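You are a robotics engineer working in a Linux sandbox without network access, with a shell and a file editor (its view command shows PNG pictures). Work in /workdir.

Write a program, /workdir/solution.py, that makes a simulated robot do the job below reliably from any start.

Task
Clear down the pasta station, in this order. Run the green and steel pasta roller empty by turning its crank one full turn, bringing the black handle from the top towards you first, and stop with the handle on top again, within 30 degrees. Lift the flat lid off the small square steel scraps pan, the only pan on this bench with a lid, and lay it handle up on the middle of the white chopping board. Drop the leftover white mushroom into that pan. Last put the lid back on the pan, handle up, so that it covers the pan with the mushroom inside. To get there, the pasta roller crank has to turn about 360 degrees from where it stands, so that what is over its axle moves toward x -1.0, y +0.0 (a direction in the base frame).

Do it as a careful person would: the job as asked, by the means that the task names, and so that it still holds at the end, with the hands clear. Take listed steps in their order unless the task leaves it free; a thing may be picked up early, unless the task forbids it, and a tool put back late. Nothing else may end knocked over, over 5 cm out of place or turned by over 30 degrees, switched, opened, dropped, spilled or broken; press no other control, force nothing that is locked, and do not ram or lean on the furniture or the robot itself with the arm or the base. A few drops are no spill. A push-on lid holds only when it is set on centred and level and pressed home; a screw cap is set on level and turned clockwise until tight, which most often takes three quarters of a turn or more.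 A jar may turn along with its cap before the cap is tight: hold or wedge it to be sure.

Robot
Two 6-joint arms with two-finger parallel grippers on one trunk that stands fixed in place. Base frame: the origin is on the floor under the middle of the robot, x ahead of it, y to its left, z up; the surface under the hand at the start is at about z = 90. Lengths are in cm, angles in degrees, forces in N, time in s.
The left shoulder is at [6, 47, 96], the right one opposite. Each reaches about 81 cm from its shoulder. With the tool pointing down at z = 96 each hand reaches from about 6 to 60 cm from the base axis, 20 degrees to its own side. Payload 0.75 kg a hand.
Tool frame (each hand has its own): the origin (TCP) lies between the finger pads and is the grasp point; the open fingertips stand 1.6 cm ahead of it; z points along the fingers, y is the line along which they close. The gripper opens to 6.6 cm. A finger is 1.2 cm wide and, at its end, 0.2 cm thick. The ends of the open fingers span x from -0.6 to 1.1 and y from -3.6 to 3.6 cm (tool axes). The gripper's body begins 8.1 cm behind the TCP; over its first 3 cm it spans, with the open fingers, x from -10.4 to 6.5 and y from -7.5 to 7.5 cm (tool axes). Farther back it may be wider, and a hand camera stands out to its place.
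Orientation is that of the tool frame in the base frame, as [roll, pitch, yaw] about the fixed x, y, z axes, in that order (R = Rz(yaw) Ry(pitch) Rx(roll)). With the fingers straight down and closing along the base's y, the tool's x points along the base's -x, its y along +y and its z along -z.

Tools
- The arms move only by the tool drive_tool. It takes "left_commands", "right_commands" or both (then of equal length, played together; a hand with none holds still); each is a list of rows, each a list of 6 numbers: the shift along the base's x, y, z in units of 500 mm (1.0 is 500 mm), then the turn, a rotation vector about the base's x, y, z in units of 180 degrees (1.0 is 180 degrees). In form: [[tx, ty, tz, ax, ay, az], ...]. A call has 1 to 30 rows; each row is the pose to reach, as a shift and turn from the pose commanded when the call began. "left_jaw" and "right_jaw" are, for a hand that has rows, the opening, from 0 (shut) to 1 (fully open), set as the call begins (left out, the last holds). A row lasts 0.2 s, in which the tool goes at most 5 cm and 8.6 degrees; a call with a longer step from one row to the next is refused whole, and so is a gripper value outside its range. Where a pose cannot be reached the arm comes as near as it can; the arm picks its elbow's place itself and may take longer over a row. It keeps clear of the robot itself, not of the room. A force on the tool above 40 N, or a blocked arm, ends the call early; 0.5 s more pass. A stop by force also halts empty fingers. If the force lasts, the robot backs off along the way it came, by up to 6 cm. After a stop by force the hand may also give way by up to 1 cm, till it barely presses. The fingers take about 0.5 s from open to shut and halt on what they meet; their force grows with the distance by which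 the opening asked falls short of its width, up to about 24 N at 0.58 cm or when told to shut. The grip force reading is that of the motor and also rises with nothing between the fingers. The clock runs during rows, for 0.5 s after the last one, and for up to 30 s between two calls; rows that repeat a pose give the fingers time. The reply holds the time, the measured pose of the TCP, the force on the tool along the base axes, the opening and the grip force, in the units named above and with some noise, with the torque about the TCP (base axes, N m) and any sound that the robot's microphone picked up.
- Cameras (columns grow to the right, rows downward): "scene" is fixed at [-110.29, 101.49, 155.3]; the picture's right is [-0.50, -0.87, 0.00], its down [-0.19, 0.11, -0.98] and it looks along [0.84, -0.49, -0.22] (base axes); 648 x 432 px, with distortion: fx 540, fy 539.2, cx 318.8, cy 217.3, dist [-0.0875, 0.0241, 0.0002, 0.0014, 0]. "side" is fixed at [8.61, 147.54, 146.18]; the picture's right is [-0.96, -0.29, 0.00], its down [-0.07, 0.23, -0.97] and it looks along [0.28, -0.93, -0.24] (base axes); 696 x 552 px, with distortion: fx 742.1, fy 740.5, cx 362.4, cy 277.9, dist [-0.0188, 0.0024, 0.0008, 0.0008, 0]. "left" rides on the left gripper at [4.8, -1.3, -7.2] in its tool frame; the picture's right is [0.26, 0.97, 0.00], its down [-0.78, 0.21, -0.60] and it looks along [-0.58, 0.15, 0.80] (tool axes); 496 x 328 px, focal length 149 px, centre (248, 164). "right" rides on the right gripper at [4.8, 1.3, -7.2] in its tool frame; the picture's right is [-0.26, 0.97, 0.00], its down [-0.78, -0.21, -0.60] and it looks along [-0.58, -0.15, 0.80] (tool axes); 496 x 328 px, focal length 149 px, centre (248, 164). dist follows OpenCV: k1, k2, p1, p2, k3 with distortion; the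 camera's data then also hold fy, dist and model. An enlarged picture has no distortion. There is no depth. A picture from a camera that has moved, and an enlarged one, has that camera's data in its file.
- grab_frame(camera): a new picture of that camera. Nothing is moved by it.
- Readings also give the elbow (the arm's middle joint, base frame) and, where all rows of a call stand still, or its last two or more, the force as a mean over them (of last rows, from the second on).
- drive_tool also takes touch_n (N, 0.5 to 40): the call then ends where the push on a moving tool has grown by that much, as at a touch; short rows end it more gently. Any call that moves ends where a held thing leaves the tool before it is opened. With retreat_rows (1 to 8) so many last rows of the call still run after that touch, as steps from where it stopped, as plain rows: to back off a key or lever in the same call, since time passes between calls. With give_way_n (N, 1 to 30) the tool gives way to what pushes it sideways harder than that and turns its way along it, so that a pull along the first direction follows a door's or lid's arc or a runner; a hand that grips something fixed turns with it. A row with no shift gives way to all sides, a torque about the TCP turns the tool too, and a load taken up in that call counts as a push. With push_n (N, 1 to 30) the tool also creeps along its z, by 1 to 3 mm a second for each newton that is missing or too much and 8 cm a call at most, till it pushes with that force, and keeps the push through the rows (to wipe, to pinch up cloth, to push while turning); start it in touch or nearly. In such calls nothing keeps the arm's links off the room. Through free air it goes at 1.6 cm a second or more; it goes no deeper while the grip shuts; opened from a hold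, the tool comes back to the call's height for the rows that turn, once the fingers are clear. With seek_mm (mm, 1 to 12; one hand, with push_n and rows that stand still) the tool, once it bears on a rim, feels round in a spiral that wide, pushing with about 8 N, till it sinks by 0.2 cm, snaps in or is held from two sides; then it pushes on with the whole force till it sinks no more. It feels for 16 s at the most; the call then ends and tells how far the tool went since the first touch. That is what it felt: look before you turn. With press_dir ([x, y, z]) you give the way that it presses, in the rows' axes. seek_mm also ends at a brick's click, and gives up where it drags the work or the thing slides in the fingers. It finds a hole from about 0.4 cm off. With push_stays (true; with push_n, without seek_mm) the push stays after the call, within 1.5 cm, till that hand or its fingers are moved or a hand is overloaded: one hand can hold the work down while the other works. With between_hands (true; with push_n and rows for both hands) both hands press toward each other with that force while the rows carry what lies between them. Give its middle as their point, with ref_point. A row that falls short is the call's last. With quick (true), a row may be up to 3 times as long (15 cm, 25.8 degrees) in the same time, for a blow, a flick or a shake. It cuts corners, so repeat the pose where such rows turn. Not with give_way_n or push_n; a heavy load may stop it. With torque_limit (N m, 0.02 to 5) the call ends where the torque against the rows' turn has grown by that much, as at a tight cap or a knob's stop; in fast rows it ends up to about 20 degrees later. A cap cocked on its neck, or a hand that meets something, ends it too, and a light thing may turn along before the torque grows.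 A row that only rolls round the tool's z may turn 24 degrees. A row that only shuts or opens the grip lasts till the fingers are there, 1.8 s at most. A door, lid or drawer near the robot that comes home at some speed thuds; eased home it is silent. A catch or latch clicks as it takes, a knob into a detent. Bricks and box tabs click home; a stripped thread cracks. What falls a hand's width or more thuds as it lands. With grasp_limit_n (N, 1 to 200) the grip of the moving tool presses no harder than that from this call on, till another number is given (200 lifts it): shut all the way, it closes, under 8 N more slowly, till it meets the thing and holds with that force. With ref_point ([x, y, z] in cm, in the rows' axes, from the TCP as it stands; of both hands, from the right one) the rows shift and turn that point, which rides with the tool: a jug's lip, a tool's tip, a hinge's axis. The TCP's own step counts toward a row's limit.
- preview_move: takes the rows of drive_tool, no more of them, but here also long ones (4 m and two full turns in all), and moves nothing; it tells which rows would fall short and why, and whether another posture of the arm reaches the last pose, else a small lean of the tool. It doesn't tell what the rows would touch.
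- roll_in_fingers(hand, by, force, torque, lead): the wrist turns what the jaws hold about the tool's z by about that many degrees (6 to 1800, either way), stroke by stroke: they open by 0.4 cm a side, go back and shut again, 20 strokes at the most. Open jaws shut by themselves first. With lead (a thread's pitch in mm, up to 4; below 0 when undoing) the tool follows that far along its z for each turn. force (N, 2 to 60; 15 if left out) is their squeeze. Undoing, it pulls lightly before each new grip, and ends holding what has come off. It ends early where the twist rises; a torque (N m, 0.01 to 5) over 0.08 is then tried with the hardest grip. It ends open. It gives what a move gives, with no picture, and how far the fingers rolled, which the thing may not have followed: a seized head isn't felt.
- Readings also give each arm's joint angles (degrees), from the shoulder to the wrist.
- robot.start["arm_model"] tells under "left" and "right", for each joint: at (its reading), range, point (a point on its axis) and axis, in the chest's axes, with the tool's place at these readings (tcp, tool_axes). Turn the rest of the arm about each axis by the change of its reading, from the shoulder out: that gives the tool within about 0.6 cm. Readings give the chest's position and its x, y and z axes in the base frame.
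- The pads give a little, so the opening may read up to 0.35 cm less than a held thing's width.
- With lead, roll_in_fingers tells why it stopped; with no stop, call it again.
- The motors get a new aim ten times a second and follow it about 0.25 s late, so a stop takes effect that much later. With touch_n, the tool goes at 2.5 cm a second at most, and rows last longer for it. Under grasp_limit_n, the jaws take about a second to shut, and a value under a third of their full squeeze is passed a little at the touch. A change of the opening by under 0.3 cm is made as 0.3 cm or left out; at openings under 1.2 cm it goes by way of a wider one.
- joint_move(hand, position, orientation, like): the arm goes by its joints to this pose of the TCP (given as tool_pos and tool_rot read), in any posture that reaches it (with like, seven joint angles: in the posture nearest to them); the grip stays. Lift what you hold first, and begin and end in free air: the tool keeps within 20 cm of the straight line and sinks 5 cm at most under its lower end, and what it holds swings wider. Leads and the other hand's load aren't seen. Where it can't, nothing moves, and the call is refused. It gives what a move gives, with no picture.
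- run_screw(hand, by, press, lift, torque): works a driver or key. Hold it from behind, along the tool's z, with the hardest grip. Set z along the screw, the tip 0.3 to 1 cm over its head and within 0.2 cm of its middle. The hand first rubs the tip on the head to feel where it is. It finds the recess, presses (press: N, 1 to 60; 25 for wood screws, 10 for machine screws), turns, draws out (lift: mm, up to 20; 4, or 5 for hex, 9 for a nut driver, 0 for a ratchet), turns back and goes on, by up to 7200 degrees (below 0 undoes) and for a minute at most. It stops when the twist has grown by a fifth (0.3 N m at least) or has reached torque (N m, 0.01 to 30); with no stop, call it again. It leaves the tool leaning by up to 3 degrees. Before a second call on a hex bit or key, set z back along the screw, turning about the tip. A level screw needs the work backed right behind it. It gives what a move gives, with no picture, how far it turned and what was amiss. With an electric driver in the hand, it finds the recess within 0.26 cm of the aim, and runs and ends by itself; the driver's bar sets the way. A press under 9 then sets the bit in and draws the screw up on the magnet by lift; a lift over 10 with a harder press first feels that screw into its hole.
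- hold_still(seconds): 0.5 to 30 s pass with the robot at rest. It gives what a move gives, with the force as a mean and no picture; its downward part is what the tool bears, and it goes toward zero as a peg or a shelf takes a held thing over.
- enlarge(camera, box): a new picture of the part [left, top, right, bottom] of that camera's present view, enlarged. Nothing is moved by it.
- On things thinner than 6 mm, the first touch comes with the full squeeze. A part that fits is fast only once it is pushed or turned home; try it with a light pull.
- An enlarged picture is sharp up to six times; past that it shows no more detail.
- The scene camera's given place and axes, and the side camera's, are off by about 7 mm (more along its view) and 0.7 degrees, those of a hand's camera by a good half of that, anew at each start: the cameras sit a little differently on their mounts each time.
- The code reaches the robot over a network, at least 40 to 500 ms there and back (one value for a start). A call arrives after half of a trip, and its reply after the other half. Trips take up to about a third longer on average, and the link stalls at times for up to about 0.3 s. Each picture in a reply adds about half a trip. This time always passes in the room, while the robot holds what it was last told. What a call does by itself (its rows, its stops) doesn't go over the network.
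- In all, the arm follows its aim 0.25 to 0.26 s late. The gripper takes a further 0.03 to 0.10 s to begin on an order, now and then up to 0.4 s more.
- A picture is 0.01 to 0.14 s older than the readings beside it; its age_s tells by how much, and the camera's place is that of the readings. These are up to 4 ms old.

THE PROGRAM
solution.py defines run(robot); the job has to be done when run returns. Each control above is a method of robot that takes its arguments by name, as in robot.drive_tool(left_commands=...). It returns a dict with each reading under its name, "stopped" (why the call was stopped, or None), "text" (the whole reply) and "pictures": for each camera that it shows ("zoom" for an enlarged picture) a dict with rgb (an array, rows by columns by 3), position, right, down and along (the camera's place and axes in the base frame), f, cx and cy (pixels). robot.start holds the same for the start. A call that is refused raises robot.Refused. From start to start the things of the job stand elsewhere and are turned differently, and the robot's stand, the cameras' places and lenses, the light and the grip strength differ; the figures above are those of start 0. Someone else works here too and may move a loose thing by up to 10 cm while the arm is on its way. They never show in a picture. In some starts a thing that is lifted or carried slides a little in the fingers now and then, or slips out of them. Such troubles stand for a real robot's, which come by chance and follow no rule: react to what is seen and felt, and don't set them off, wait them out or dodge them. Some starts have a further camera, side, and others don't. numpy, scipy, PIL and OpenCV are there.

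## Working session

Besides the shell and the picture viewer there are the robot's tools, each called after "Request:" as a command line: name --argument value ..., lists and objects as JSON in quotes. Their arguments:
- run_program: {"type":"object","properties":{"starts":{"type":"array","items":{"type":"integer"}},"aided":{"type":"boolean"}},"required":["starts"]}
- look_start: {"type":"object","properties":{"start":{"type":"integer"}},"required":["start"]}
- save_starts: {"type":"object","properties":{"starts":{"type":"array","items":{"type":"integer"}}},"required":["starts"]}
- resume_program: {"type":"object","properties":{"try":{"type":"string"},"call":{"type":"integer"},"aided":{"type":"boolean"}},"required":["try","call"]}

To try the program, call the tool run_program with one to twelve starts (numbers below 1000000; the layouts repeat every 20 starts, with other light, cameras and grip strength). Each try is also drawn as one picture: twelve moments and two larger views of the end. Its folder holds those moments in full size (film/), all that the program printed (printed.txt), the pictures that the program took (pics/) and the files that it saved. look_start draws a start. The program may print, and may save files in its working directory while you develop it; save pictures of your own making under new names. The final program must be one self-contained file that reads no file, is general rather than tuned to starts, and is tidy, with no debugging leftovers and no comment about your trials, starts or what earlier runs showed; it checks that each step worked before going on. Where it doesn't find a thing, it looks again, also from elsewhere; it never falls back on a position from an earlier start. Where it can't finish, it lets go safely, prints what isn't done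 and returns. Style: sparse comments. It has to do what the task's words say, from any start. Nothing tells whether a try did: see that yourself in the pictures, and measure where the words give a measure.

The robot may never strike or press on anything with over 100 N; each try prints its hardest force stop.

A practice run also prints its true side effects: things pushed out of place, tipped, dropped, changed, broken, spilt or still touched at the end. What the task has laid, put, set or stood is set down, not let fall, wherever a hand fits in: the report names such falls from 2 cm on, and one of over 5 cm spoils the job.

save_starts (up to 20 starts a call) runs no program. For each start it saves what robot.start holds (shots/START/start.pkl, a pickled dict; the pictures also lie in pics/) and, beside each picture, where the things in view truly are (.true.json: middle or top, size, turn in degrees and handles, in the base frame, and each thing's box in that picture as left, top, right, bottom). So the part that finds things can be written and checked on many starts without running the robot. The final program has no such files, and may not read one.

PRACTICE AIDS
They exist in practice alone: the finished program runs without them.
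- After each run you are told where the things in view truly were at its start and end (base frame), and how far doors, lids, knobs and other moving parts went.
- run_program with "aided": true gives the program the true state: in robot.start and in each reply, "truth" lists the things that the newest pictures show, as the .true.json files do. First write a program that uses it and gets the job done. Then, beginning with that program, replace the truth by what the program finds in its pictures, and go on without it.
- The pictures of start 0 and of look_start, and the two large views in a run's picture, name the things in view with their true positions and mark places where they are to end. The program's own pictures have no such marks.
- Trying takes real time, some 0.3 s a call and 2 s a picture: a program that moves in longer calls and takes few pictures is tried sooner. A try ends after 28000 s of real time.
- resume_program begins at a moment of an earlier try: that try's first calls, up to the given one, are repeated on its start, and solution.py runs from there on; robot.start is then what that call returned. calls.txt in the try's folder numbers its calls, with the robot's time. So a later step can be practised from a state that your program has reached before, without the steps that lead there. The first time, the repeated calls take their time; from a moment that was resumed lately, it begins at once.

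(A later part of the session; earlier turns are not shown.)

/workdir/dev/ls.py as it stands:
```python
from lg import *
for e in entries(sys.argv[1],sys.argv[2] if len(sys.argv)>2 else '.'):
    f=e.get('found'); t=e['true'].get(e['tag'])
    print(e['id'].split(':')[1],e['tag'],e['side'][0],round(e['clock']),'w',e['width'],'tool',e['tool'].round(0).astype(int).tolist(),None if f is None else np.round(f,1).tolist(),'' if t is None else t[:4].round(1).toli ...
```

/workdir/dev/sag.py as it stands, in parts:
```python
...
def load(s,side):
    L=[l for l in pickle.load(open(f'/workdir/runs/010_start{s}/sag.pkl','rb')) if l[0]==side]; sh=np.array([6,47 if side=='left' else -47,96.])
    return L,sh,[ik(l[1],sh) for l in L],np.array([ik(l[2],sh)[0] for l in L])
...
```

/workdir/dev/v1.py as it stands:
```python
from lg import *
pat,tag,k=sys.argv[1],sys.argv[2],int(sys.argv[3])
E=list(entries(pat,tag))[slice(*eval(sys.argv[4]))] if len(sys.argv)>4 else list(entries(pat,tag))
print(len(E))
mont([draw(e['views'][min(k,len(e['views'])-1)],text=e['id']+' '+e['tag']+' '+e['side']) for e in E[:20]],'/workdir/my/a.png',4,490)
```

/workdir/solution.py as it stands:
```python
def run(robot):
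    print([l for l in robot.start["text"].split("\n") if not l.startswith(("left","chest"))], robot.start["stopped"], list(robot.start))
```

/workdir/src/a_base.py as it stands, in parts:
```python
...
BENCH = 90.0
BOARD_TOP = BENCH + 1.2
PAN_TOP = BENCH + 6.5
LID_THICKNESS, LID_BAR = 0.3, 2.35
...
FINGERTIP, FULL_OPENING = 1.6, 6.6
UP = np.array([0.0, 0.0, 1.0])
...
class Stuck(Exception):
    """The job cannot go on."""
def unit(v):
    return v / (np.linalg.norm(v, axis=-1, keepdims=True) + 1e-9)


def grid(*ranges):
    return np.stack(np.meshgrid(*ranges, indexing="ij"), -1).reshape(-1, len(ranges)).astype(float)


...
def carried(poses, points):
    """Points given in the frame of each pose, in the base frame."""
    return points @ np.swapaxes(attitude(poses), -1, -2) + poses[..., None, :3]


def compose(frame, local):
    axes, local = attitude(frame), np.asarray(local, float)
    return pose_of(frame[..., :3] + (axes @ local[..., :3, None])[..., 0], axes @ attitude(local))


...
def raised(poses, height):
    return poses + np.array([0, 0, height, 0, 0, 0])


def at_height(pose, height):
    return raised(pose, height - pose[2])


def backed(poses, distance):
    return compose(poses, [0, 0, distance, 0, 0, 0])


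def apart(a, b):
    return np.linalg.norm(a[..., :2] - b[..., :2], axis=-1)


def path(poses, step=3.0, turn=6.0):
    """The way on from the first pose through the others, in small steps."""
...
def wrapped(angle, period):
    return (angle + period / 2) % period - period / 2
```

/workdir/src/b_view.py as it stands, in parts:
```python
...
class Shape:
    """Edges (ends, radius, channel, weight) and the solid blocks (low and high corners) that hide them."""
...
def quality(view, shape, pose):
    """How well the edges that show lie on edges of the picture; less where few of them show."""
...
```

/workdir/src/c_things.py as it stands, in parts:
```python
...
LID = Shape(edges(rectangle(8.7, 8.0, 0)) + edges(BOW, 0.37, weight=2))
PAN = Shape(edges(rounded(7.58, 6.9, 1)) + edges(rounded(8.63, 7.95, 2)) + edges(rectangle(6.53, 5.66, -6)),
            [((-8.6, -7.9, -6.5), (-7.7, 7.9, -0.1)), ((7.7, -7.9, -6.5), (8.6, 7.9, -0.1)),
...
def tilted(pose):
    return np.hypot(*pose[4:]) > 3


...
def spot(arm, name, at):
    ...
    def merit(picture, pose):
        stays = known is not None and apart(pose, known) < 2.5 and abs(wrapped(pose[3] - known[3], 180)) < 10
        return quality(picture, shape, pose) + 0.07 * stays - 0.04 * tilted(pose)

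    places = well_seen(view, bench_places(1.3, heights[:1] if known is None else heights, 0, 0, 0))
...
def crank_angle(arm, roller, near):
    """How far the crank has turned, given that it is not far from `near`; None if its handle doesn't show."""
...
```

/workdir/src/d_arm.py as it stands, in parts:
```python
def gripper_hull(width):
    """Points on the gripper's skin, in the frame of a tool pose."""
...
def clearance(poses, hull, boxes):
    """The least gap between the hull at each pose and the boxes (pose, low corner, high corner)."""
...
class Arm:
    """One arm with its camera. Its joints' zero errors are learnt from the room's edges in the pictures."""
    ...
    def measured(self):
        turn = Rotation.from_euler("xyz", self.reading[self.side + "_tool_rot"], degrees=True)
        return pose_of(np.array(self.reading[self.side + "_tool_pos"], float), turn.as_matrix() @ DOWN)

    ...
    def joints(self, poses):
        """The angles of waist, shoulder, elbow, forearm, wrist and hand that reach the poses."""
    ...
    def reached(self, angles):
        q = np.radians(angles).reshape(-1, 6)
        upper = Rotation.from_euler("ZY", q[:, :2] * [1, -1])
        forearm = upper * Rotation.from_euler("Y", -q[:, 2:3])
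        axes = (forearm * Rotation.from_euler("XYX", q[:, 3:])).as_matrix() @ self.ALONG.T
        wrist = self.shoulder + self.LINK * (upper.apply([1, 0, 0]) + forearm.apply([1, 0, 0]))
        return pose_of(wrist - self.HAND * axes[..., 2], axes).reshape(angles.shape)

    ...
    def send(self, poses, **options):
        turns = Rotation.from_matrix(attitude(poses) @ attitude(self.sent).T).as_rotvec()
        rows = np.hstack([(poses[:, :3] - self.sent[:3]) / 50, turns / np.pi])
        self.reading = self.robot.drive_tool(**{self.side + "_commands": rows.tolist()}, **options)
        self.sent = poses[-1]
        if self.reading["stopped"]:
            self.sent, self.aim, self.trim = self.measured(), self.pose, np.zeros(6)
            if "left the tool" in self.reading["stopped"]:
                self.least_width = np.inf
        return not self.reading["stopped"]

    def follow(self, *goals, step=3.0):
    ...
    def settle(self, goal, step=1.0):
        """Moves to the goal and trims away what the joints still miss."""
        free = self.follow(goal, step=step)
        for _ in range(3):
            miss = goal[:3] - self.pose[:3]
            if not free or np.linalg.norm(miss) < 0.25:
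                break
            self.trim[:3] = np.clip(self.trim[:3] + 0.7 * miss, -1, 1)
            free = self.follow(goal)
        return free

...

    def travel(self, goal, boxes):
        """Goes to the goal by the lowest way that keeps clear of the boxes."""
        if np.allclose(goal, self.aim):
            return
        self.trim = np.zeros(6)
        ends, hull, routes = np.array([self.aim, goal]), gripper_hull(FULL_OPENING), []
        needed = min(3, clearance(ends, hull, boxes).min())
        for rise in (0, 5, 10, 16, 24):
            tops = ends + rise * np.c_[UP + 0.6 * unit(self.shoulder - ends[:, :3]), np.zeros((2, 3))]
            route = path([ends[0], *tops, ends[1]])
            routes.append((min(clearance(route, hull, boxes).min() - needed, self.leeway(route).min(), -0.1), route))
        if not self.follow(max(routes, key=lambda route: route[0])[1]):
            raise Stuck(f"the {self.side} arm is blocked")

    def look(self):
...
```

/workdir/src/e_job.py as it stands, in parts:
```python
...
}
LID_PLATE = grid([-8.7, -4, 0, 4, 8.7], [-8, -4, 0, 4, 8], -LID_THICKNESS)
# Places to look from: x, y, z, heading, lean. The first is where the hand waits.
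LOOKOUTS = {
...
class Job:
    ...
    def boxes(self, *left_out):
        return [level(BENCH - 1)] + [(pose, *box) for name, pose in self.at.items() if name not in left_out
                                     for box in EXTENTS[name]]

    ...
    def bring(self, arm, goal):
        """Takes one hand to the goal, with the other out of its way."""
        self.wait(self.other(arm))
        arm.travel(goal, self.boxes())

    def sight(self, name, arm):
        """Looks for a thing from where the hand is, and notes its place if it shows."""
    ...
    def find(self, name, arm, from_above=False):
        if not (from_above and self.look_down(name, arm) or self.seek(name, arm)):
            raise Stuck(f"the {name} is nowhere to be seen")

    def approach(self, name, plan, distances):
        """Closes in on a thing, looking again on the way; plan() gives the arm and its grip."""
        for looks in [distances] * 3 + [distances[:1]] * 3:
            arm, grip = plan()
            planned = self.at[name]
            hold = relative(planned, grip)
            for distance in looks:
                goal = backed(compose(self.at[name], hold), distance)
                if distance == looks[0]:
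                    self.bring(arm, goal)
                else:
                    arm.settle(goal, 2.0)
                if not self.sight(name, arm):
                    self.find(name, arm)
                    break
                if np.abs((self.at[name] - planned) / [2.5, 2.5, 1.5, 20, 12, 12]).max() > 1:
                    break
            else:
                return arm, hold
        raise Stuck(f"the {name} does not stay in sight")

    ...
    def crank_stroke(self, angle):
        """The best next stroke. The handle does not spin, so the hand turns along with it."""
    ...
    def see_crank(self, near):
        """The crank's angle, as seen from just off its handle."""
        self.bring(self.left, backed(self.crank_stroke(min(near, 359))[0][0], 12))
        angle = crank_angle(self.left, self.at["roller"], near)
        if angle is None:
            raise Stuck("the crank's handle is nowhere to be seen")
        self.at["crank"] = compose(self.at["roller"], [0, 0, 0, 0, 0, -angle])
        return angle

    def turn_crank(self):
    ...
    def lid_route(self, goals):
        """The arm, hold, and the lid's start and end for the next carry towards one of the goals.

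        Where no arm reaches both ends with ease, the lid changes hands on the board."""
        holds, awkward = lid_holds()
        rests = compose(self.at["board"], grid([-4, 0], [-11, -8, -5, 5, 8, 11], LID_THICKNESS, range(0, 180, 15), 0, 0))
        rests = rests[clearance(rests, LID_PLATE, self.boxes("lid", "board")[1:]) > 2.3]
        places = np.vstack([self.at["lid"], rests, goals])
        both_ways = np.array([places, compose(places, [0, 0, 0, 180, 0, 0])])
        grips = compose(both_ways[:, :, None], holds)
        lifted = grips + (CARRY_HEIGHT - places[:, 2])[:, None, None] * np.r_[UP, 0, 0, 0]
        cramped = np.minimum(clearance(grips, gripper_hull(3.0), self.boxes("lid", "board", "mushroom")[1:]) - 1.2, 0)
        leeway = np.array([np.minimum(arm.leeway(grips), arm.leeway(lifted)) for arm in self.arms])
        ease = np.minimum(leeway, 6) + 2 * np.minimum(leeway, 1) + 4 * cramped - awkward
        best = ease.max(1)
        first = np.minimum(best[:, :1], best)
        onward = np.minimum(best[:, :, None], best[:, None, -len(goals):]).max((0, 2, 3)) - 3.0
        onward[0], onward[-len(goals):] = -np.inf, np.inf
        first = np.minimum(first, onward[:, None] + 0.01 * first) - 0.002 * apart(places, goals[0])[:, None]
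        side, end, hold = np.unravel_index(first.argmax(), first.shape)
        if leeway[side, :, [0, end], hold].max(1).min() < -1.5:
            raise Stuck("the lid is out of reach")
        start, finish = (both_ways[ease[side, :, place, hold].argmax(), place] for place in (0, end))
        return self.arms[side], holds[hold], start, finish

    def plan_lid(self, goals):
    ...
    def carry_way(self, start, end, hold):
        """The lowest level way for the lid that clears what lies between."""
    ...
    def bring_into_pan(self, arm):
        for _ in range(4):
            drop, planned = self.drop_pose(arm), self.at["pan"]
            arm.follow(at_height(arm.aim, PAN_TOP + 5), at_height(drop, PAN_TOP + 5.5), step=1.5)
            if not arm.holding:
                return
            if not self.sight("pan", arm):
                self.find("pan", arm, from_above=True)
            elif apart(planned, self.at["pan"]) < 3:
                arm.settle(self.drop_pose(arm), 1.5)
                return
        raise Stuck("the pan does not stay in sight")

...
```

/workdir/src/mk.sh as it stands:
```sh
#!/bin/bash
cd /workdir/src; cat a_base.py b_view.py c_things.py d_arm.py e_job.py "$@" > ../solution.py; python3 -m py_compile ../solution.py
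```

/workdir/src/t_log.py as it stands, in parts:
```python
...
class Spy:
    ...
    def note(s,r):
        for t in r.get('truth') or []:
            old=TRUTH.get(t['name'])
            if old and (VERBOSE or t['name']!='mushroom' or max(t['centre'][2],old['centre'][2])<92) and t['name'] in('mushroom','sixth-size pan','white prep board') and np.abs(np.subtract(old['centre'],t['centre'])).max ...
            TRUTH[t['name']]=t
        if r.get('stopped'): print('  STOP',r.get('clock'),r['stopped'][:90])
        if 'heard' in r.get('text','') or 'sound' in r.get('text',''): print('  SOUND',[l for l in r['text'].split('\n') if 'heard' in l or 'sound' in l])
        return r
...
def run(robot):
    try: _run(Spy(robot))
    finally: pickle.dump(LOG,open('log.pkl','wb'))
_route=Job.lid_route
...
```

Request:
resume_program --try "019_start33" --call 151

```text
start 33: the program ran to its end; ended at 297 s after 0 calls; force stops 0; side effects: pan lid is still touched; picture: runs/021_start33/film.png
truly, at the start (base frame, cm): pasta roller crank middle [58.5, 46.9, 108.9], turned to 0.0 degrees (shut 0.0, open 360.0); sixth-size lid middle [48.0, 19.0, 98.1], turned 0.0 degrees; white prep board middle [46.0, -10.0, 90.6], turned 90.0 degrees; mushroom middle [41.5, 36.7, 91.5], turned -103.0 degrees; sixth-size pan middle [48.0, 19.0, 93.2], turned 0.0 degrees; ramekin of garlic oil middle [37.0, -58.0, 92.0], turned 0.0 degrees; pizza base middle [44.0, -40.0, 90.3], turned 0.0 degrees; measuring jug middle [43.0, -70.0, 97.2], turned 90.0 degrees; washed lettuce heart middle [67.3, -45.1, 92.4], turned 15.0 degrees; third-size pan middle [67.0, -45.0, 93.2], turned 90.0 degrees; washed lettuce heart middle [66.9, -54.1, 92.4], turned 0.0 degrees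; front pasta roll middle [54.3, 62.0, 101.5], turned to 0.0 degrees (shut 0.0, open 360.0)
truly, at the end (base frame, cm): pasta roller crank middle [58.4, 46.9, 108.9], turned to 360.7 degrees (shut 0.0, open 360.0); sixth-size lid middle [45.1, -8.8, 94.6], turned -137.0 degrees; white prep board middle [46.0, -10.0, 90.6], turned 90.0 degrees; mushroom middle [48.4, 19.1, 91.9], turned -99.0 degrees; sixth-size pan middle [48.0, 19.0, 93.2], turned 0.0 degrees; egg middle [64.2, -11.0, 93.9], turned 40.0 degrees; egg tray middle [67.0, -11.0, 91.4], turned 0.0 degrees; egg middle [69.7, -5.5, 93.8], turned 79.0 degrees; egg middle [69.8, -16.5, 93.9], turned 0.0 degrees; pizza base middle [44.0, -40.0, 90.3], turned 0.0 degrees; washed lettuce heart middle [67.2, -36.0, 92.4], turned 30.0 degrees; steel mixing bowl middle [83.0, -10.0, 96.2], turned 0.0 degrees; third-size pan middle [67.0, -45.0, 93.2], turned 90.0 degrees; washed lettuce heart middle [67.3, -45.1, 92.4], turned 15.0 degrees
truly, parts that move: pasta roller crank turns from 0 (shut) to 360 (open) degrees: 0 at the start, 0 to 360.7 on the way, 360.7 at the end; front pasta roll turns from 0 (shut) to 360 (open) degrees: 0 at the start, 0 to 0 on the way, 0 at the end
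['clock: 296.6', 'right_tool_pos: [43.74, -7.02, 96.08]', 'right_tool_rot: [-173.7, 55.8, -126.9]', 'right_wrist_force: [8.0, 11.1, -7.1]', 'right_moment: [-0.06, -0.05, -0.04]', 'right_width: 0.7', 'right_finger_force: 33.2', 'right_joint angles: [47.2, 14.5, 0.0, 108.5, -55.6, 1.7, 52.2]', 'right_elbow: [15.01, -37.3, 123.59]', "right hand out of reach, approached as far as the arm can: row 2 (row 2: the arm can't take that pose from this posture; short by 0.5 cm and 2.0 degrees)", "right joints allow a turn about the tool's z of: [200.0, -230.0]"] None ['stopped', 'text', 'clock', 'left_tool_pos', 'left_tool_rot', 'left_wrist_force', 'left_moment', 'left_width', 'left_finger_force', 'left_joint angles', 'left_elbow', 'right_tool_pos', 'right_tool_rot', 'right_wrist_force', 'right_moment', 'right_width', 'right_finger_force', 'right_joint angles', 'right_elbow', 'right hand out of reach, approached as far as the arm can', "right joints allow a turn about the tool's z of", 'chest position', 'chest axes', 'pictures', 'arm_model']
```

```bash
cd /workdir && python - <<'E'
import re
def sub(f,a,b):
    s=open(f).read(); assert s.count(a)==1,(f,a,s.count(a)); open(f,'w').write(s.replace(a,b))
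d='src/d_arm.py'; e='src/e_job.py'; c='src/c_things.py'
sub(d,'''        self.sent = poses[-1]
        if self.reading["stopped"]:
            self.sent, self.aim, self.trim = self.measured(), self.pose, np.zeros(6)
            if "left the tool" in self.reading["stopped"]:
                self.least_width = np.inf
        return not self.reading["stopped"]
''','''        self.sent, why = poses[-1], self.reading["stopped"] or ""
        short = bool(why) or "out of reach" in self.reading["text"]
        if short:
            self.sent, self.aim, self.trim = self.measured(), self.pose, np.zeros(6)
        if "left the tool" in why:
            self.least_width = np.inf
        return not short
''')
sub(d,'''self.trim[:3] + 0.7 * miss, -1, 1)''','''self.trim[:3] + 0.7 * miss, -1.3, 1.3)''')
sub(d,'''    def travel(self, goal, boxes):
        """Goes to the goal by the lowest way that keeps clear of the boxes."""
        if np.allclose(goal, self.aim):
            return
        self.trim = np.zeros(6)
        ends, hull, routes = np.array([self.aim, goal]), gripper_hull(FULL_OPENING), []
        needed = min(3, clearance(ends, hull, boxes).min())
        for rise in (0, 5, 10, 16, 24):
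            tops = ends + rise * np.c_[UP + 0.6 * unit(self.shoulder - ends[:, :3]), np.zeros((2, 3))]
            route = path([ends[0], *tops, ends[1]])
            routes.append((min(clearance(route, hull, boxes).min() - needed, self.leeway(route).min(), -0.1), route))
        if not self.follow(max(routes, key=lambda route: route[0])[1]):
            raise Stuck(f"the {self.side} arm is blocked")
''','''    def route(self, goal, boxes, rises):
        """The lowest way to the goal that keeps clear of the boxes: straight if it can, else joint by joint."""
        ends, hull = np.array([self.aim, goal]), gripper_hull(FULL_OPENING)
        lift = np.c_[UP + 0.6 * unit(self.shoulder - ends[:, :3]), np.zeros((2, 3))]
        corners = [np.vstack([ends[0], ends + rise * lift, ends[1]]) for rise in rises]
        routes = [path(poses) for poses in corners] + [self.reached(path(self.joints(poses))) for poses in corners]
        gap, leeway = min(3, clearance(ends, hull, boxes).min()), min(2, self.leeway(ends).min())
        return max(routes, key=lambda way: min(clearance(way, hull, boxes).min() - gap,
                                               self.leeway(way).min() - leeway, -0.1))

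    def travel(self, goal, boxes):
        if np.allclose(goal, self.aim):
            return
        self.trim = np.zeros(6)
        for lowest in range(3):
            if self.follow(self.route(goal, boxes, (0, 5, 10, 16, 24)[lowest:])):
                miss = self.pose - goal
                if np.abs(miss / [1, 1, 1, 2, 2, 2]).max() > 1.3:  # after a stop the robot counts from a pose of its own
                    self.sent = self.sent + miss
                    self.follow(goal)
                return
        raise Stuck(f"the {self.side} arm is blocked")
''')
sub(e,'''                if not self.sight(name, arm):
                    self.find(name, arm)
                    break
                if np.abs''','''                if not self.sight(name, arm) or apart(self.at[name], planned) > 6:
                    self.find(name, arm)
                    break
                if np.abs''')
sub(e,'''        self.bring(self.left, backed(self.crank_stroke(min(near, 359))[0][0], 12))
        angle = crank_angle(self.left, self.at["roller"], near)
        if angle is None:
            raise Stuck("the crank's handle is nowhere to be seen")
        self.at["crank"] = compose(self.at["roller"], [0, 0, 0, 0, 0, -angle])
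        return angle
''','''        grip = self.crank_stroke(min(near, 359))[0][0]
        for place in (backed(grip, 12), backed(grip, 7), raised(backed(grip, 12), 5)):
            self.bring(self.left, place)
            angle = crank_angle(self.left, self.at["roller"], near)
            if angle is not None:
                self.at["crank"] = compose(self.at["roller"], [0, 0, 0, 0, 0, -angle])
                return angle
        raise Stuck("the crank's handle is nowhere to be seen")
''')
sub(e,'''        leeway = np.array([np.minimum(arm.leeway(grips), arm.leeway(lifted)) for arm in self.arms])
        ease = np.minimum(leeway, 6) + 2 * np.minimum(leeway, 1) + 4 * cramped - awkward
        best = ease.max(1)
        first = np.minimum(best[:, :1], best)
''','''        leeway = np.array([arm.leeway(np.array([grips, lifted, backed(grips, 13)])).min(0) for arm in self.arms])
        ease = np.minimum(leeway, 6) + 2 * np.minimum(leeway, 1) + 4 * cramped - awkward
        best, lids = ease.max(1), both_ways[ease.argmax(1), np.arange(len(places))[:, None]]
        ways = compose(raised(np.linspace(lids[:, :1], lids, 12, axis=1), 3), holds)
        midway = np.array([arm.leeway(way).min(0) for arm, way in zip(self.arms, ways)])
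        first = np.minimum(np.minimum(best[:, :1], best), 3 * midway - 2 - awkward)
''')
sub(e,'''        if leeway[side, :, [0, end], hold].max(1).min() < -1.5:
            raise Stuck("the lid is out of reach")
        start, finish = (both_ways[ease[side, :, place, hold].argmax(), place] for place in (0, end))
        return self.arms[side], holds[hold], start, finish
''','''        if midway[side, end, hold] < -2:
            raise Stuck("the lid is out of reach")
        return self.arms[side], holds[hold], lids[side, 0, hold], lids[side, end, hold]
''')
sub(e,'''            arm.follow(at_height(arm.aim, PAN_TOP + 5), at_height(drop, PAN_TOP + 5.5), step=1.5)
            if not arm.holding:
                return
            if not self.sight("pan", arm):
                self.find("pan", arm, from_above=True)
            elif apart(planned, self.at["pan"]) < 3:
''','''            above = arm.follow(at_height(arm.aim, PAN_TOP + 5), at_height(drop, PAN_TOP + 5.5), step=1.5)
            if not arm.holding:
                return
            if not (above and self.sight("pan", arm)):
                self.find("pan", arm, from_above=True)
            elif apart(planned, self.at["pan"]) < 3:
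''')
sub(c,'''        return quality(picture, shape, pose) + 0.07 * stays - 0.04 * tilted(pose)
''','''        sunk = max(BENCH - 0.5 - carried(pose, LID_PLATE)[:, 2].min(), 0)
        return quality(picture, shape, pose) + 0.07 * stays - tilted(pose) * (0.04 + 0.1 * sunk)
''')
sub(e,'''LID_PLATE = grid([-8.7, -4, 0, 4, 8.7], [-8, -4, 0, 4, 8], -LID_THICKNESS)
''','')
sub(c,'''PAN = Shape(''','''LID_PLATE = grid([-8.7, -4, 0, 4, 8.7], [-8, -4, 0, 4, 8], -LID_THICKNESS)
PAN = Shape(''')
t='src/t_log.py'
sub(t,'''        if 'heard' in''','''        if 'out of reach' in r.get('text',''): print('  SHORT',r.get('clock'),[l[-90:] for l in r['text'].split('\\n') if 'out of reach' in l])
        if 'heard' in''')
open(t,'a').write('''
_follow,_route2=Arm.follow,Arm.route
def follow(self,*goals,**k):
    lee=self.leeway(path(np.vstack([self.aim,*goals]))); ok=_follow(self,*goals,**k)
    miss=self.pose-np.vstack(goals)[-1]; MOVES.append((self.side,self.reading['clock'],self.holding,ok,lee.min(),miss,len(np.vstack(goals))))
    if lee.min()<-1.5: print('  lee',self.side,self.reading['clock'],lee.min().round(1))
    if ok and np.abs(miss/[1,1,1,2,2,2]).max()>1.3 and not self.holding: print('  miss',self.side,self.reading['clock'],miss.round(1))
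    return ok
Arm.follow=follow
''')
sub(t,"pickle.dump(LOG,open('log.pkl','wb'))","pickle.dump(LOG,open('log.pkl','wb')); pickle.dump(MOVES,open('moves.pkl','wb'))")
E
cd dev && cat > t10.py <<'E'
from lg import *
import json
# plan the lid's legs in all layouts from the truth
for k in range(20):
    class R: start=pickle.load(open(f'/workdir/shots/{k}/start.pkl','rb'))
    T={}
    for f in glob.glob(f'/workdir/shots/{k}/pics/*.true.json'):
        d=json.load(open(f))
        for t in (d if isinstance(d,list) else d['things']): T[t['name']]=t
    j=Job(R)
    try:
        p=T['sixth-size lid']; b=T['white prep board']
    except KeyError as x: print(k,'missing',x); continue
    pan=np.r_[p['centre'][:2],PAN_TOP,wrapped(p['yaw'],180),0,0]
    j.at=dict(pan=pan,lid=raised(pan,.3),board=np.r_[b['centre'][:2],BOARD_TOP,wrapped(b['yaw']-90,180),0,0],roller=np.r_[T['pasta roller crank']['pivot'],0,0,0])
    out=[]
    for goals in (compose(j.at['board'], grid(0, 0, LID_THICKNESS, range(0, 180, 15), 0, 0)),raised(pan,.3)[None]):
        for _ in range(4):
            t0=time.time(); a,hold,s,en=j.lid_route(goals); dt=time.time()-t0
            P=compose(j.carry_way(s,en,hold),hold)
            out.append('%s%d>%d h%d,%d lee%.1f'%(a.side[0],s[3],en[3],hold[4],hold[5],a.leeway(P).min()))
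            j.at['lid']=en
            if apart(en,goals[0])<.1: break
        out.append('|')
    print(k,' '.join(out),'%.1fs'%dt)
E
python t10.py
```

```text
0 l0>-74 h5,-55 lee2.7 r105>0 h0,-37 lee8.2 | r0>105 h0,-37 lee8.2 l-74>0 h5,-55 lee2.7 | 0.9s
1 r0>0 h13,-47 lee1.2 | r0>0 h13,-47 lee1.2 | 0.9s
2 l0>-60 h0,-55 lee1.7 r119>29 h-17,-29 lee7.2 | r29>119 h-17,-29 lee7.2 l-60>0 h0,-55 lee1.7 | 1.0s
3 l0>-74 h5,-55 lee2.7 r105>0 h0,-37 lee8.2 | r0>105 h0,-37 lee8.2 l-74>0 h5,-55 lee2.7 | 1.0s
4 l0>-90 h13,-47 lee1.2 r90>29 h-13,-47 lee4.6 | r29>-15 h13,-47 lee2.7 l-15>0 h-5,-55 lee2.9 | 1.0s
5 l0>-74 h5,-55 lee2.7 r105>0 h0,-37 lee8.2 | r0>105 h0,-37 lee8.2 l-74>0 h5,-55 lee2.7 | 0.9s
6 r0>0 h13,-47 lee1.2 | r0>0 h13,-47 lee1.2 | 0.9s
7 l0>-74 h5,-55 lee2.7 r105>0 h0,-37 lee8.2 | r0>105 h0,-37 lee8.2 l-74>0 h5,-55 lee2.7 | 1.0s
8 l0>-60 h0,-55 lee1.7 r119>29 h-17,-29 lee7.2 | r29>119 h-17,-29 lee7.2 l-60>0 h0,-55 lee1.7 | 1.0s
9 l0>-74 h5,-55 lee2.7 r105>0 h0,-37 lee8.2 | r0>105 h0,-37 lee8.2 l-74>0 h5,-55 lee2.7 | 1.1s
10 l0>-74 h5,-55 lee2.7 r105>0 h0,-37 lee8.2 | r0>105 h0,-37 lee8.2 l-74>0 h5,-55 lee2.7 | 1.0s
11 l0>-74 h5,-55 lee2.7 r105>0 h0,-37 lee8.2 | r0>105 h0,-37 lee8.2 l-74>0 h5,-55 lee2.7 | 0.9s
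12 l0>-60 h0,-55 lee1.7 r119>29 h-17,-29 lee7.2 | r29>119 h-17,-29 lee7.2 l-60>0 h0,-55 lee1.7 | 1.0s
13 l0>-90 h6,-46 lee4.2 r90>0 h0,-37 lee8.5 | r0>89 h0,-46 lee3.5 l-90>0 h6,-46 lee6.2 | 1.0s
14 r0>0 h13,-47 lee1.2 | r0>0 h13,-47 lee1.2 | 1.0s
15 l0>-74 h5,-55 lee2.7 r105>0 h0,-37 lee8.2 | r0>105 h0,-37 lee8.2 l-74>0 h5,-55 lee2.7 | 0.9s
16 l0>-74 h5,-55 lee2.7 r105>0 h0,-37 lee8.2 | r0>105 h0,-37 lee8.2 l-74>0 h5,-55 lee2.7 | 0.9s
17 l0>-74 h6,-46 lee4.1 r105>59 h0,-46 lee8.3 | r59>105 h0,-46 lee8.3 l-74>0 h6,-46 lee4.1 | 1.0s
18 l0>-60 h0,-55 lee1.7 r119>29 h-17,-29 lee7.2 | r29>119 h-17,-29 lee7.2 l-60>0 h0,-55 lee1.7 | 1.0s
19 l0>-74 h6,-46 lee4.1 r105>59 h0,-46 lee8.3 | r59>105 h0,-46 lee8.3 l-74>0 h6,-46 lee4.1 | 1.0s
```

```bash
cd /workdir && bash src/mk.sh t_log.py && python -c "import solution"
```

```text
(no output)
```

Request:
run_program --starts '[33,26,28]'

```text
start 33: the program ran to its end; ended at 479 s after 235 calls; force stops 0; side effects: none; picture: runs/022_start33/film.png
truly, at the start (base frame, cm): pasta roller crank middle [58.5, 46.9, 108.9], turned to 0.0 degrees (shut 0.0, open 360.0); sixth-size lid middle [48.0, 19.0, 98.1], turned 0.0 degrees; white prep board middle [46.0, -10.0, 90.6], turned 90.0 degrees; mushroom middle [41.5, 36.7, 91.5], turned -103.0 degrees; sixth-size pan middle [48.0, 19.0, 93.2], turned 0.0 degrees; ramekin of garlic oil middle [37.0, -58.0, 92.0], turned 0.0 degrees; pizza base middle [44.0, -40.0, 90.3], turned 0.0 degrees; measuring jug middle [43.0, -70.0, 97.2], turned 90.0 degrees; washed lettuce heart middle [67.3, -45.1, 92.4], turned 15.0 degrees; third-size pan middle [67.0, -45.0, 93.2], turned 90.0 degrees; washed lettuce heart middle [66.9, -54.1, 92.4], turned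 0.0 degrees; front pasta roll middle [54.3, 62.0, 101.5], turned to 0.0 degrees (shut 0.0, open 360.0)
truly, at the end (base frame, cm): pasta roller crank middle [58.4, 46.9, 108.9], turned to 361.0 degrees (shut 0.0, open 360.0); sixth-size lid middle [47.9, 19.2, 98.1], turned 2.0 degrees; white prep board middle [46.0, -10.0, 90.6], turned 90.0 degrees; mushroom middle [49.2, 19.1, 91.9], turned -99.0 degrees; sixth-size pan middle [48.0, 19.0, 93.2], turned 0.0 degrees; pizza base middle [44.0, -40.0, 90.3], turned 0.0 degrees
truly, parts that move: pasta roller crank turns from 0 (shut) to 360 (open) degrees: 0 at the start, 0 to 361 on the way, 361 at the end; front pasta roll turns from 0 (shut) to 360 (open) degrees: 0 at the start, -361 to 0 on the way, -361 at the end; back pasta roll turns from 0 (shut) to 360 (open) degrees: 0 at the start, 0 to 361 on the way, 361 at the end; stand mixer speed dial turns from 0 (shut) to 120 (open) degrees: 0 at the start, 0 to 0 on the way, 0 at the end; stand mixer head turns from 0 (shut) to 50 (open) degrees: 0 at the start, 0 to 0 on the way, 0 at the end; stand mixer beater turns from 0 (shut) to 180 (open) degrees: 0 at the start, 0 to 0 on the way, 0 at the end; bakery bench fourth drawer slides from 0 (shut) to 361 (open) mm: 0 at the start, 0 to 0 on the way, 0 at the end
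  0 roller l not seen
  10 held 0.7 [  0.6   0.1  -0.7   5.1 -13.2   3.9]
  STOP 308.4 stopped in row 4 (right hand): the held thing left the tool; the commanded pose is now the
  STOP 409.1 stopped in row 7 (left hand): the held thing left the tool; the commanded pose is now the

start 26: the program ran to its end; ended at 281 s after 154 calls; force stops 0; side effects: none; picture: runs/022_start26/film.png
truly, at the start (base frame, cm): pasta roller crank middle [58.5, 31.9, 108.9], turned to 0.0 degrees (shut 0.0, open 360.0); sixth-size lid middle [48.0, 4.0, 98.1], turned 0.0 degrees; white prep board middle [46.0, -25.0, 90.6], turned 90.0 degrees; mushroom middle [47.0, 25.1, 91.5], turned 43.0 degrees; sixth-size pan middle [48.0, 4.0, 93.2], turned 0.0 degrees; pizza base middle [44.0, -55.0, 90.3], turned 0.0 degrees; ramekin of garlic oil middle [37.0, -73.0, 92.0], turned 0.0 degrees; front pasta roll middle [54.3, 47.0, 101.5], turned to 0.0 degrees (shut 0.0, open 360.0); washed lettuce heart middle [67.2, -51.0, 92.4], turned 30.0 degrees
truly, at the end (base frame, cm): pasta roller crank middle [58.3, 31.9, 108.9], turned to 361.5 degrees (shut 0.0, open 360.0); sixth-size lid middle [47.6, 3.8, 98.1], turned -1.0 degrees; white prep board middle [46.0, -25.0, 90.6], turned 90.0 degrees; mushroom middle [50.6, 2.0, 91.9], turned 6.0 degrees; sixth-size pan middle [48.0, 4.0, 93.2], turned 0.0 degrees; front pasta roll middle [54.3, 47.0, 101.5], turned to -361.5 degrees (shut 0.0, open 360.0); back pasta roll middle [58.5, 47.0, 101.5], turned to 361.5 degrees (shut 0.0, open 360.0)
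truly, parts that move: pasta roller crank turns from 0 (shut) to 360 (open) degrees: 0 at the start, -0.4 to 361.5 on the way, 361.5 at the end; front pasta roll turns from 0 (shut) to 360 (open) degrees: 0 at the start, -361.5 to 0.4 on the way, -361.5 at the end; back pasta roll turns from 0 (shut) to 360 (open) degrees: 0 at the start, -0.4 to 361.5 on the way, 361.5 at the end; stand mixer speed dial turns from 0 (shut) to 120 (open) degrees: 0 at the start, 0 to 0 on the way, 0 at the end; stand mixer head turns from 0 (shut) to 50 (open) degrees: 0 at the start, 0 to 0 on the way, 0 at the end; stand mixer beater turns from 0 (shut) to 180 (open) degrees: 0 at the start, 0 to 0 on the way, 0 at the end; bakery bench fourth drawer slides from 0 (shut) to 361 (open) mm: 0 at the start, 0 to 0 on the way, 0 at the end
  12 mushroom l now [41.8 30.6 90.   0.   0.   0. ] 2
  18 mushroom l now [50.7  1.8 90.   0.   0.   0. ] 2

start 28: the program ran to its end; ended at 384 s after 216 calls; force stops 0; side effects: none; picture: runs/022_start28/film.png
truly, at the start (base frame, cm): pasta roller crank middle [63.5, 41.9, 108.9], turned to 0.0 degrees (shut 0.0, open 360.0); sixth-size lid middle [53.0, 14.0, 98.1], turned 0.0 degrees; white prep board middle [51.0, -15.0, 90.6], turned 90.0 degrees; mushroom middle [58.1, 28.1, 91.5], turned -59.0 degrees; sixth-size pan middle [53.0, 14.0, 93.2], turned 0.0 degrees; ramekin of garlic oil middle [42.0, -63.0, 92.0], turned 0.0 degrees; pizza base middle [49.0, -45.0, 90.3], turned 0.0 degrees; measuring jug middle [48.0, -75.0, 97.2], turned 90.0 degrees
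truly, at the end (base frame, cm): pasta roller crank middle [63.3, 41.9, 108.9], turned to 361.4 degrees (shut 0.0, open 360.0); sixth-size lid middle [52.0, 14.3, 98.1], turned 1.0 degrees; white prep board middle [51.0, -15.0, 90.6], turned 90.0 degrees; mushroom middle [53.6, 14.1, 91.9], turned -45.0 degrees; sixth-size pan middle [53.0, 14.0, 93.2], turned 0.0 degrees; pizza base middle [49.0, -45.0, 90.3], turned 0.0 degrees
truly, parts that move: pasta roller crank turns from 0 (shut) to 360 (open) degrees: 0 at the start, 0 to 361.4 on the way, 361.4 at the end; stand mixer speed dial turns from 0 (shut) to 120 (open) degrees: 0 at the start, 0 to 0 on the way, 0 at the end; front pasta roll turns from 0 (shut) to 360 (open) degrees: 0 at the start, -361.4 to 0 on the way, -361.4 at the end; back pasta roll turns from 0 (shut) to 360 (open) degrees: 0 at the start, 0 to 361.4 on the way, 361.4 at the end; stand mixer head turns from 0 (shut) to 50 (open) degrees: 0 at the start, 0 to 0 on the way, 0 at the end; stand mixer beater turns from 0 (shut) to 180 (open) degrees: 0 at the start, 0 to 0 on the way, 0 at the end
```

```bash
cd /workdir/dev && python ls.py 022_start28 | tail -18; python v1.py 022_start28 . 1 "(-8,None)"; python - <<'E'
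import pickle,glob,numpy as np
np.set_printoptions(suppress=True,precision=2)
for f in sorted(glob.glob('/workdir/runs/022*/moves.pkl')):
    M=pickle.load(open(f,'rb')); m=np.array([x[5] for x in M if x[3] and not x[2] and x[6]>2]); print(f[-22:],len(m),np.abs(m).max(0),np.sqrt((m**2).mean(0)),min(x[4] for x in M).round(1))
E
```

```text
10 lid r 208 w 6.59 tool [47, -17, 105, 125, 34, 0] [46.7, -8.9, 91.1, 120.5, -0.0, 0.0] 
11 lid r 215 w 6.59 tool [46, -12, 98, 126, 34, -1] [46.7, -9.0, 91.3, 120.1, -0.0, 0.0] 
12 held r 233 w 0.55 tool [51, -15, 96, 36, -2, -34] [-0.2, 0.0, 2.6, 9.2, -16.2, -29.6] 
13 board r 246 w 6.59 tool [24, -27, 122, 21, 14, -33] [51.4, -14.8, 91.2, 0.0, 0.0, 0.0] 
14 lid r 246 w 6.59 tool [24, -27, 122, 21, 13, -33] [52.3, -14.6, 90.9, 29.9, -0.0, -0.0] 
15 mushroom l 254 w 6.59 tool [51, 34, 102, -38, -27, -30] [58.0, 28.2, 90.0, 0.0, 0.0, 0.0] 
16 mushroom l 258 w 6.59 tool [56, 30, 95, -38, -27, -31] [57.9, 28.3, 90.0, 0.0, 0.0, 0.0] 
17 pan l 270 w 4.02 tool [54, 14, 102, -30, -14, -30] [53.2, 13.8, 96.5, 0.4, 0.0, -0.0] 
18 pan l 282 w 6.59 tool [49, 17, 112, -33, -11, -17] [53.0, 13.8, 96.5, 0.3, 0.0, -0.0] 
19 mushroom l 282 w 6.59 tool [49, 17, 112, -33, -11, -17] [53.6, 13.9, 90.0, 0.0, 0.0, 0.0] 
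20 lid r 294 w 6.59 tool [45, -14, 104, 35, -1, -34] [51.9, -14.7, 91.2, 29.7, -0.0, -0.0] 
21 lid r 298 w 6.59 tool [49, -14, 98, 35, -1, -34] [51.8, -14.6, 91.3, 30.0, -0.0, 0.0] 
22 held r 316 w 0.53 tool [47, -10, 96, 125, 34, -1] [0.3, -0.0, 2.6, 9.1, -16.7, -29.4] 
23 pan l 337 w 6.59 tool [49, 17, 112, -33, -11, -17] [53.0, 13.8, 96.5, 0.3, 0.0, 0.0] 
24 lid l 344 w 6.59 tool [42, 0, 101, -45, -45, -36] [47.6, -10.6, 91.2, -59.7, 0.0, -0.0] 
25 lid l 348 w 6.59 tool [45, -7, 97, -44, -45, -36] [47.5, -10.6, 91.3, -59.9, 0.0, -0.0] 
26 held l 364 w 0.7 tool [53, 14, 101, 0, 1, -54] [-0.7, 0.2, 2.5, 0.1, -0.2, -54.5] 
27 lid l 379 w 6.59 tool [48, 17, 112, -34, -11, -17] [52.3, 13.9, 96.5, 0.6, -0.0, -0.0] 
8
/022_start26/moves.pkl 16 [0.22 0.41 0.36 0.56 1.   0.67] [0.1  0.26 0.16 0.28 0.51 0.25] 0.7
/022_start28/moves.pkl 17 [0.22 0.6  0.38 0.65 1.22 0.92] [0.1  0.29 0.14 0.31 0.63 0.35] 0.9
/022_start33/moves.pkl 24 [0.25 0.5  1.18 1.12 1.38 1.5 ] [0.11 0.28 0.57 0.4  0.77 0.59] 1.9
```

View /workdir/my/a.png

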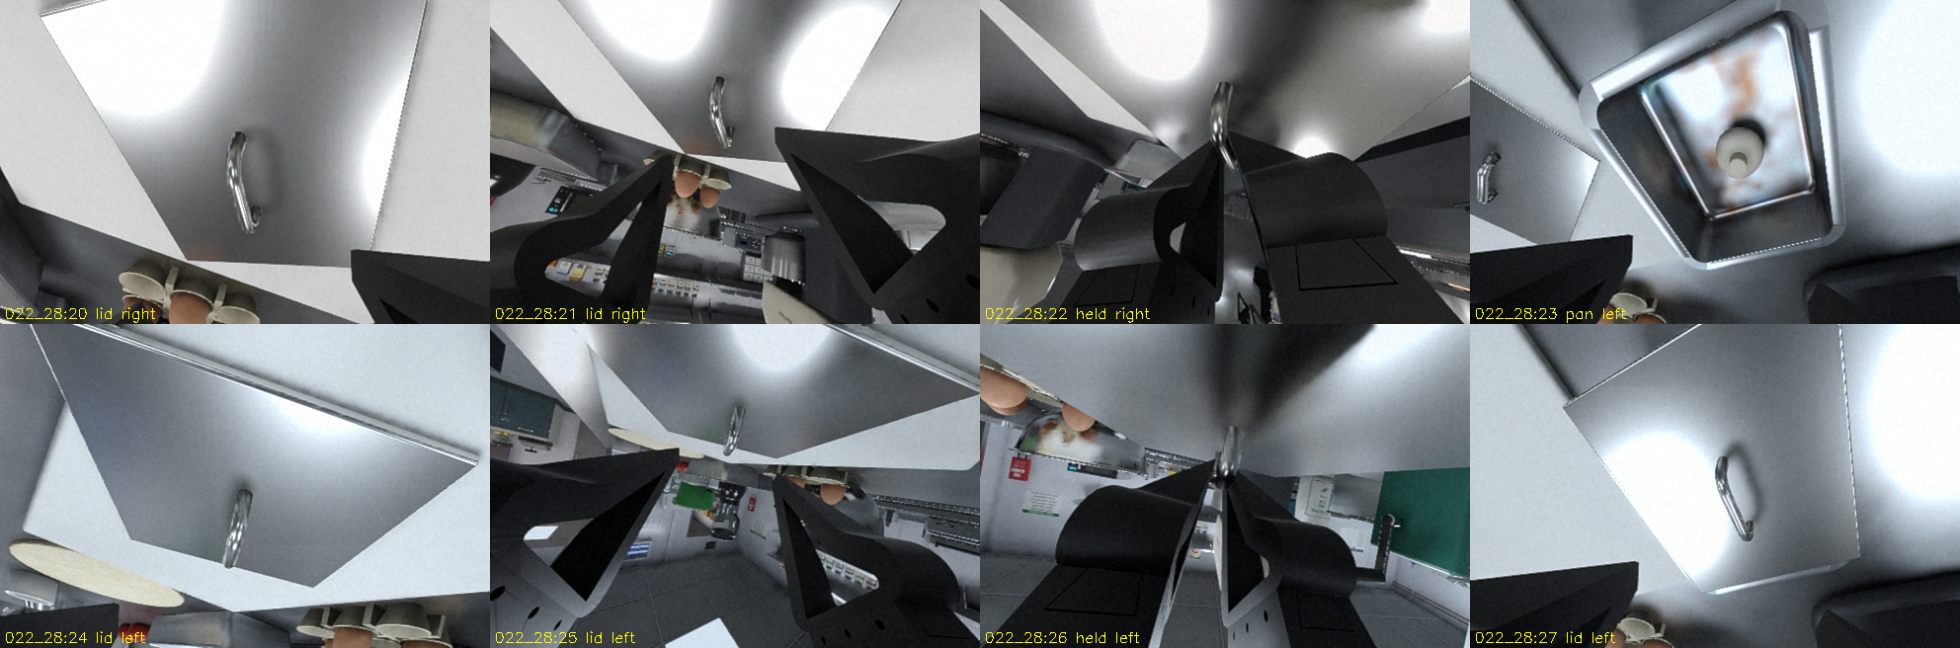

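```bash
cd /workdir/dev && python - <<'E'
import pickle,glob,numpy as np
np.set_printoptions(suppress=True,precision=2)
for f in sorted(glob.glob('/workdir/runs/022*/moves.pkl')):
    M=pickle.load(open(f,'rb')); print(f[-22:])
    H=[x for x in M if x[2]]
    for x in H[-5:]: print('  ',x[0],x[1],x[3],x[4].round(1),x[5])
E
python ls.py '01[4-8]*' held | cut -c1-120 | awk '{print}' | tail -50
```

```text
/022_start26/moves.pkl
   right 258.9 True 1.2 [-0.09  0.07 -0.49  0.22 -0.44  0.13]
   right 260.8 True 1.2 [-0.07 -0.05 -0.51  0.14 -0.71 -0.06]
   right 262.1 True 1.2 [-0.12  0.17  0.36  0.35 -0.18 -0.1 ]
   right 263.1 True 1.2 [-0.05  0.06  0.01 -0.1  -0.38  0.06]
   right 264.8 True 1.6 [ 0.36 -0.11  0.1  -0.15 -0.74 -0.63]
/022_start28/moves.pkl
   left 364.1 True 0.9 [-0.02 -0.04 -0.36 -0.37  0.78  0.52]
   left 366.0 True 10.6 [ 0.14  0.11 -0.29 -0.27  1.41  0.48]
   left 367.0 True 10.6 [ 0.1   0.07 -0.24 -0.26  1.3   0.39]
   left 368.1 True 10.6 [-0.04 -0.01 -0.03 -0.26  1.1   0.41]
   left 369.7 True 11.1 [-0.06  0.11  0.23 -0.12  1.19  0.25]
/022_start33/moves.pkl
   right 364.7 True 7.6 [-0.04  0.16  0.    0.69  0.91  1.54]
   left 449.9 True 4.8 [-0.02  0.01 -0.84  0.25 -0.47 -0.51]
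   left 458.6 True 4.8 [ 0.   -0.01 -0.45 -0.42  0.63 -0.81]
   left 460.9 True 13.1 [-0.05  0.02 -0.18 -0.31  0.27 -0.96]
   left 462.7 True 13.7 [ 0.16  0.12  0.23 -0.72  0.35 -1.31]
13 held r 217 w 0.54 tool [46, -20, 96, 1, 0, -28] None 
23 held r 300 w 0.54 tool [42, -12, 96, 106, 27, 8] None 
28 held l 345 w 0.69 tool [48, 9, 101, -8, 6, -55] None 
9 held l 195 w 0.72 tool [47, -7, 101, -67, -50, -29] None 
13 held r 247 w 0.56 tool [51, -15, 96, 25, -6, -41] None 
23 held r 336 w 0.72 tool [47, -7, 96, 109, 41, -8] None 
28 held l 390 w 0.72 tool [53, 14, 101, -8, 6, -55] None 
9 held l 135 w 0.56 tool [42, -5, 101, -91, -55, -8] None 
13 held r 178 w 0.7 tool [46, -10, 96, 1, 0, -37] None 
30 held l 305 w 0.55 tool [48, 19, 102, 0, 1, -55] None 
9 held l 148 w 0.56 tool [42, -12, 101, -66, -49, -29] None 
13 held r 194 w 0.66 tool [46, -20, 96, 0, 0, -28] None 
23 held r 266 w 0.53 tool [42, -12, 96, 107, 27, 8] None 
28 held l 308 w 0.53 tool [48, 9, 101, -9, 6, -55] None 
9 held l 178 w 0.71 tool [42, -7, 101, -92, -55, -8] None 
15 held r 239 w 0.71 tool [46, -15, 96, 0, -1, -28] None 
25 held r 328 w 0.71 tool [42, -7, 96, 111, 44, 16] None 
30 held l 378 w 0.56 tool [48, 14, 101, 0, 0, -55] None 
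9 held l 177 w 0.7 tool [52, -2, 101, -90, -46, -20] None 
13 held r 219 w 0.7 tool [56, -10, 96, 25, -3, -49] None 
23 held r 292 w 0.7 tool [52, -2, 96, 112, 49, -3] None 
28 held l 337 w 0.66 tool [58, 19, 101, -8, 7, -55] None 
9 held r 173 w 0.7 tool [46, -25, 101, 10, 34, -37] None 
20 held r 248 w 0.7 tool [48, 4, 101, -15, 13, -48] None 
9 held l 185 w 0.71 tool [42, -11, 101, -67, -50, -29] [-0.1, -0.2, 2.4, -8.9, 7.1, -55.4] 
12 held r 238 w 0.5 tool [46, -19, 96, 0, -1, -28] [0.3, 0.1, 2.7, 0.2, -0.8, -15.8] 
22 held r 342 w 0.5 tool [42, -12, 96, 107, 27, 8] [-0.0, -0.1, 2.5, -0.2, -0.1, -26.6] 
26 held l 395 w 0.71 tool [48, 10, 101, -9, 5, -55] [0.0, -0.1, 2.6, -7.9, 4.7, -54.1] 
9 held l 180 w 0.53 tool [42, -11, 101, -66, -50, -29] [-0.1, 0.2, 2.1, -10.0, 7.2, -55.3] 
12 held r 236 w 0.53 tool [46, -19, 96, 0, 0, -28] [0.2, -0.1, 2.6, -0.4, 1.5, -27.9] 
23 held r 335 w 0.53 tool [42, -12, 96, 109, 36, 12] [0.2, -0.1, 2.5, -0.1, 0.2, -32.8] 
27 held l 393 w 0.67 tool [48, 10, 101, -8, 7, -56] [-0.1, -0.1, 2.3, -8.1, 5.5, -54.6] 
9 held r 154 w 0.66 tool [46, -25, 101, 9, 34, -38] [-0.2, -0.1, 2.5, -14.7, 13.7, -47.8] 
23 held r 232 w 0.66 tool [48, 4, 101, -15, 13, -48] [-0.5, -0.0, 2.5, -15.3, 13.2, -47.5] 
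9 held l 184 w 0.69 tool [47, -10, 101, -45, -44, -34] [-0.1, -0.1, 2.6, -0.4, 0.7, -53.8] 
12 held r 232 w 0.46 tool [51, -15, 96, 36, -2, -34] [-0.1, 0.0, 2.3, 7.8, -13.2, -29.0] 
23 held r 311 w 0.53 tool [47, -10, 96, 125, 34, -1] [0.3, -0.0, 2.6, 9.1, -17.4, -28.4] 
27 held l 362 w 0.53 tool [53, 14, 101, 1, 2, -54] [-0.2, -0.1, 2.0, 0.4, 0.3, -53.6] 
10 held l 174 w 0.54 tool [52, -1, 101, 15, -13, -47] [-0.2, 0.1, 2.5, 14.7, -13.7, -47.8] 
13 held r 207 w 0.72 tool [56, -9, 96, -15, 13, -48] [-0.1, -0.1, 2.5, -14.7, 13.3, -47.3] 
24 held r 277 w 0.72 tool [52, -2, 96, -24, 2, -49] [-0.2, -0.1, 2.5, -14.7, 13.7, -47.8] 
28 held l 318 w 0.69 tool [58, 19, 101, 9, -4, -55] [-0.4, -0.1, 2.4, 8.3, -4.7, -53.9] 
12 held l 183 w 0.7 tool [42, -15, 101, -46, -46, -34] [-0.0, 0.0, 2.5, 0.2, -0.7, -54.9] 
15 held r 230 w 0.55 tool [46, -20, 96, 0, 0, -37] [0.3, -0.0, 2.6, -1.2, 0.4, -32.2] 
32 held r 347 w 0.7 tool [43, -15, 96, 130, 38, 28] [-0.3, 0.2, 2.6, -0.1, -0.3, -45.8] 
36 held l 393 w 0.7 tool [48, 9, 101, 0, 0, -55] [-0.0, -0.1, 2.4, -0.1, -0.5, -54.9] 
9 held l 158 w 0.69 tool [42, -12, 101, -67, -50, -29] [-0.2, -0.1, 2.5, -9.1, 6.4, -55.0] 
12 held r 205 w 0.53 tool [46, -20, 96, 0, -1, -37] [0.2, -0.0, 2.5, -0.6, 0.3, -32.9] 
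23 held r 279 w 0.54 tool [43, -12, 96, 107, 27, 8] [0.1, -0.1, 2.6, -1.1, 0.5, -27.9] 
27 held l 326 w 0.66 tool [48, 9, 101, -9, 7, -55] [-0.4, -0.1, 2.3, -8.1, 6.3, -54.8] 
```

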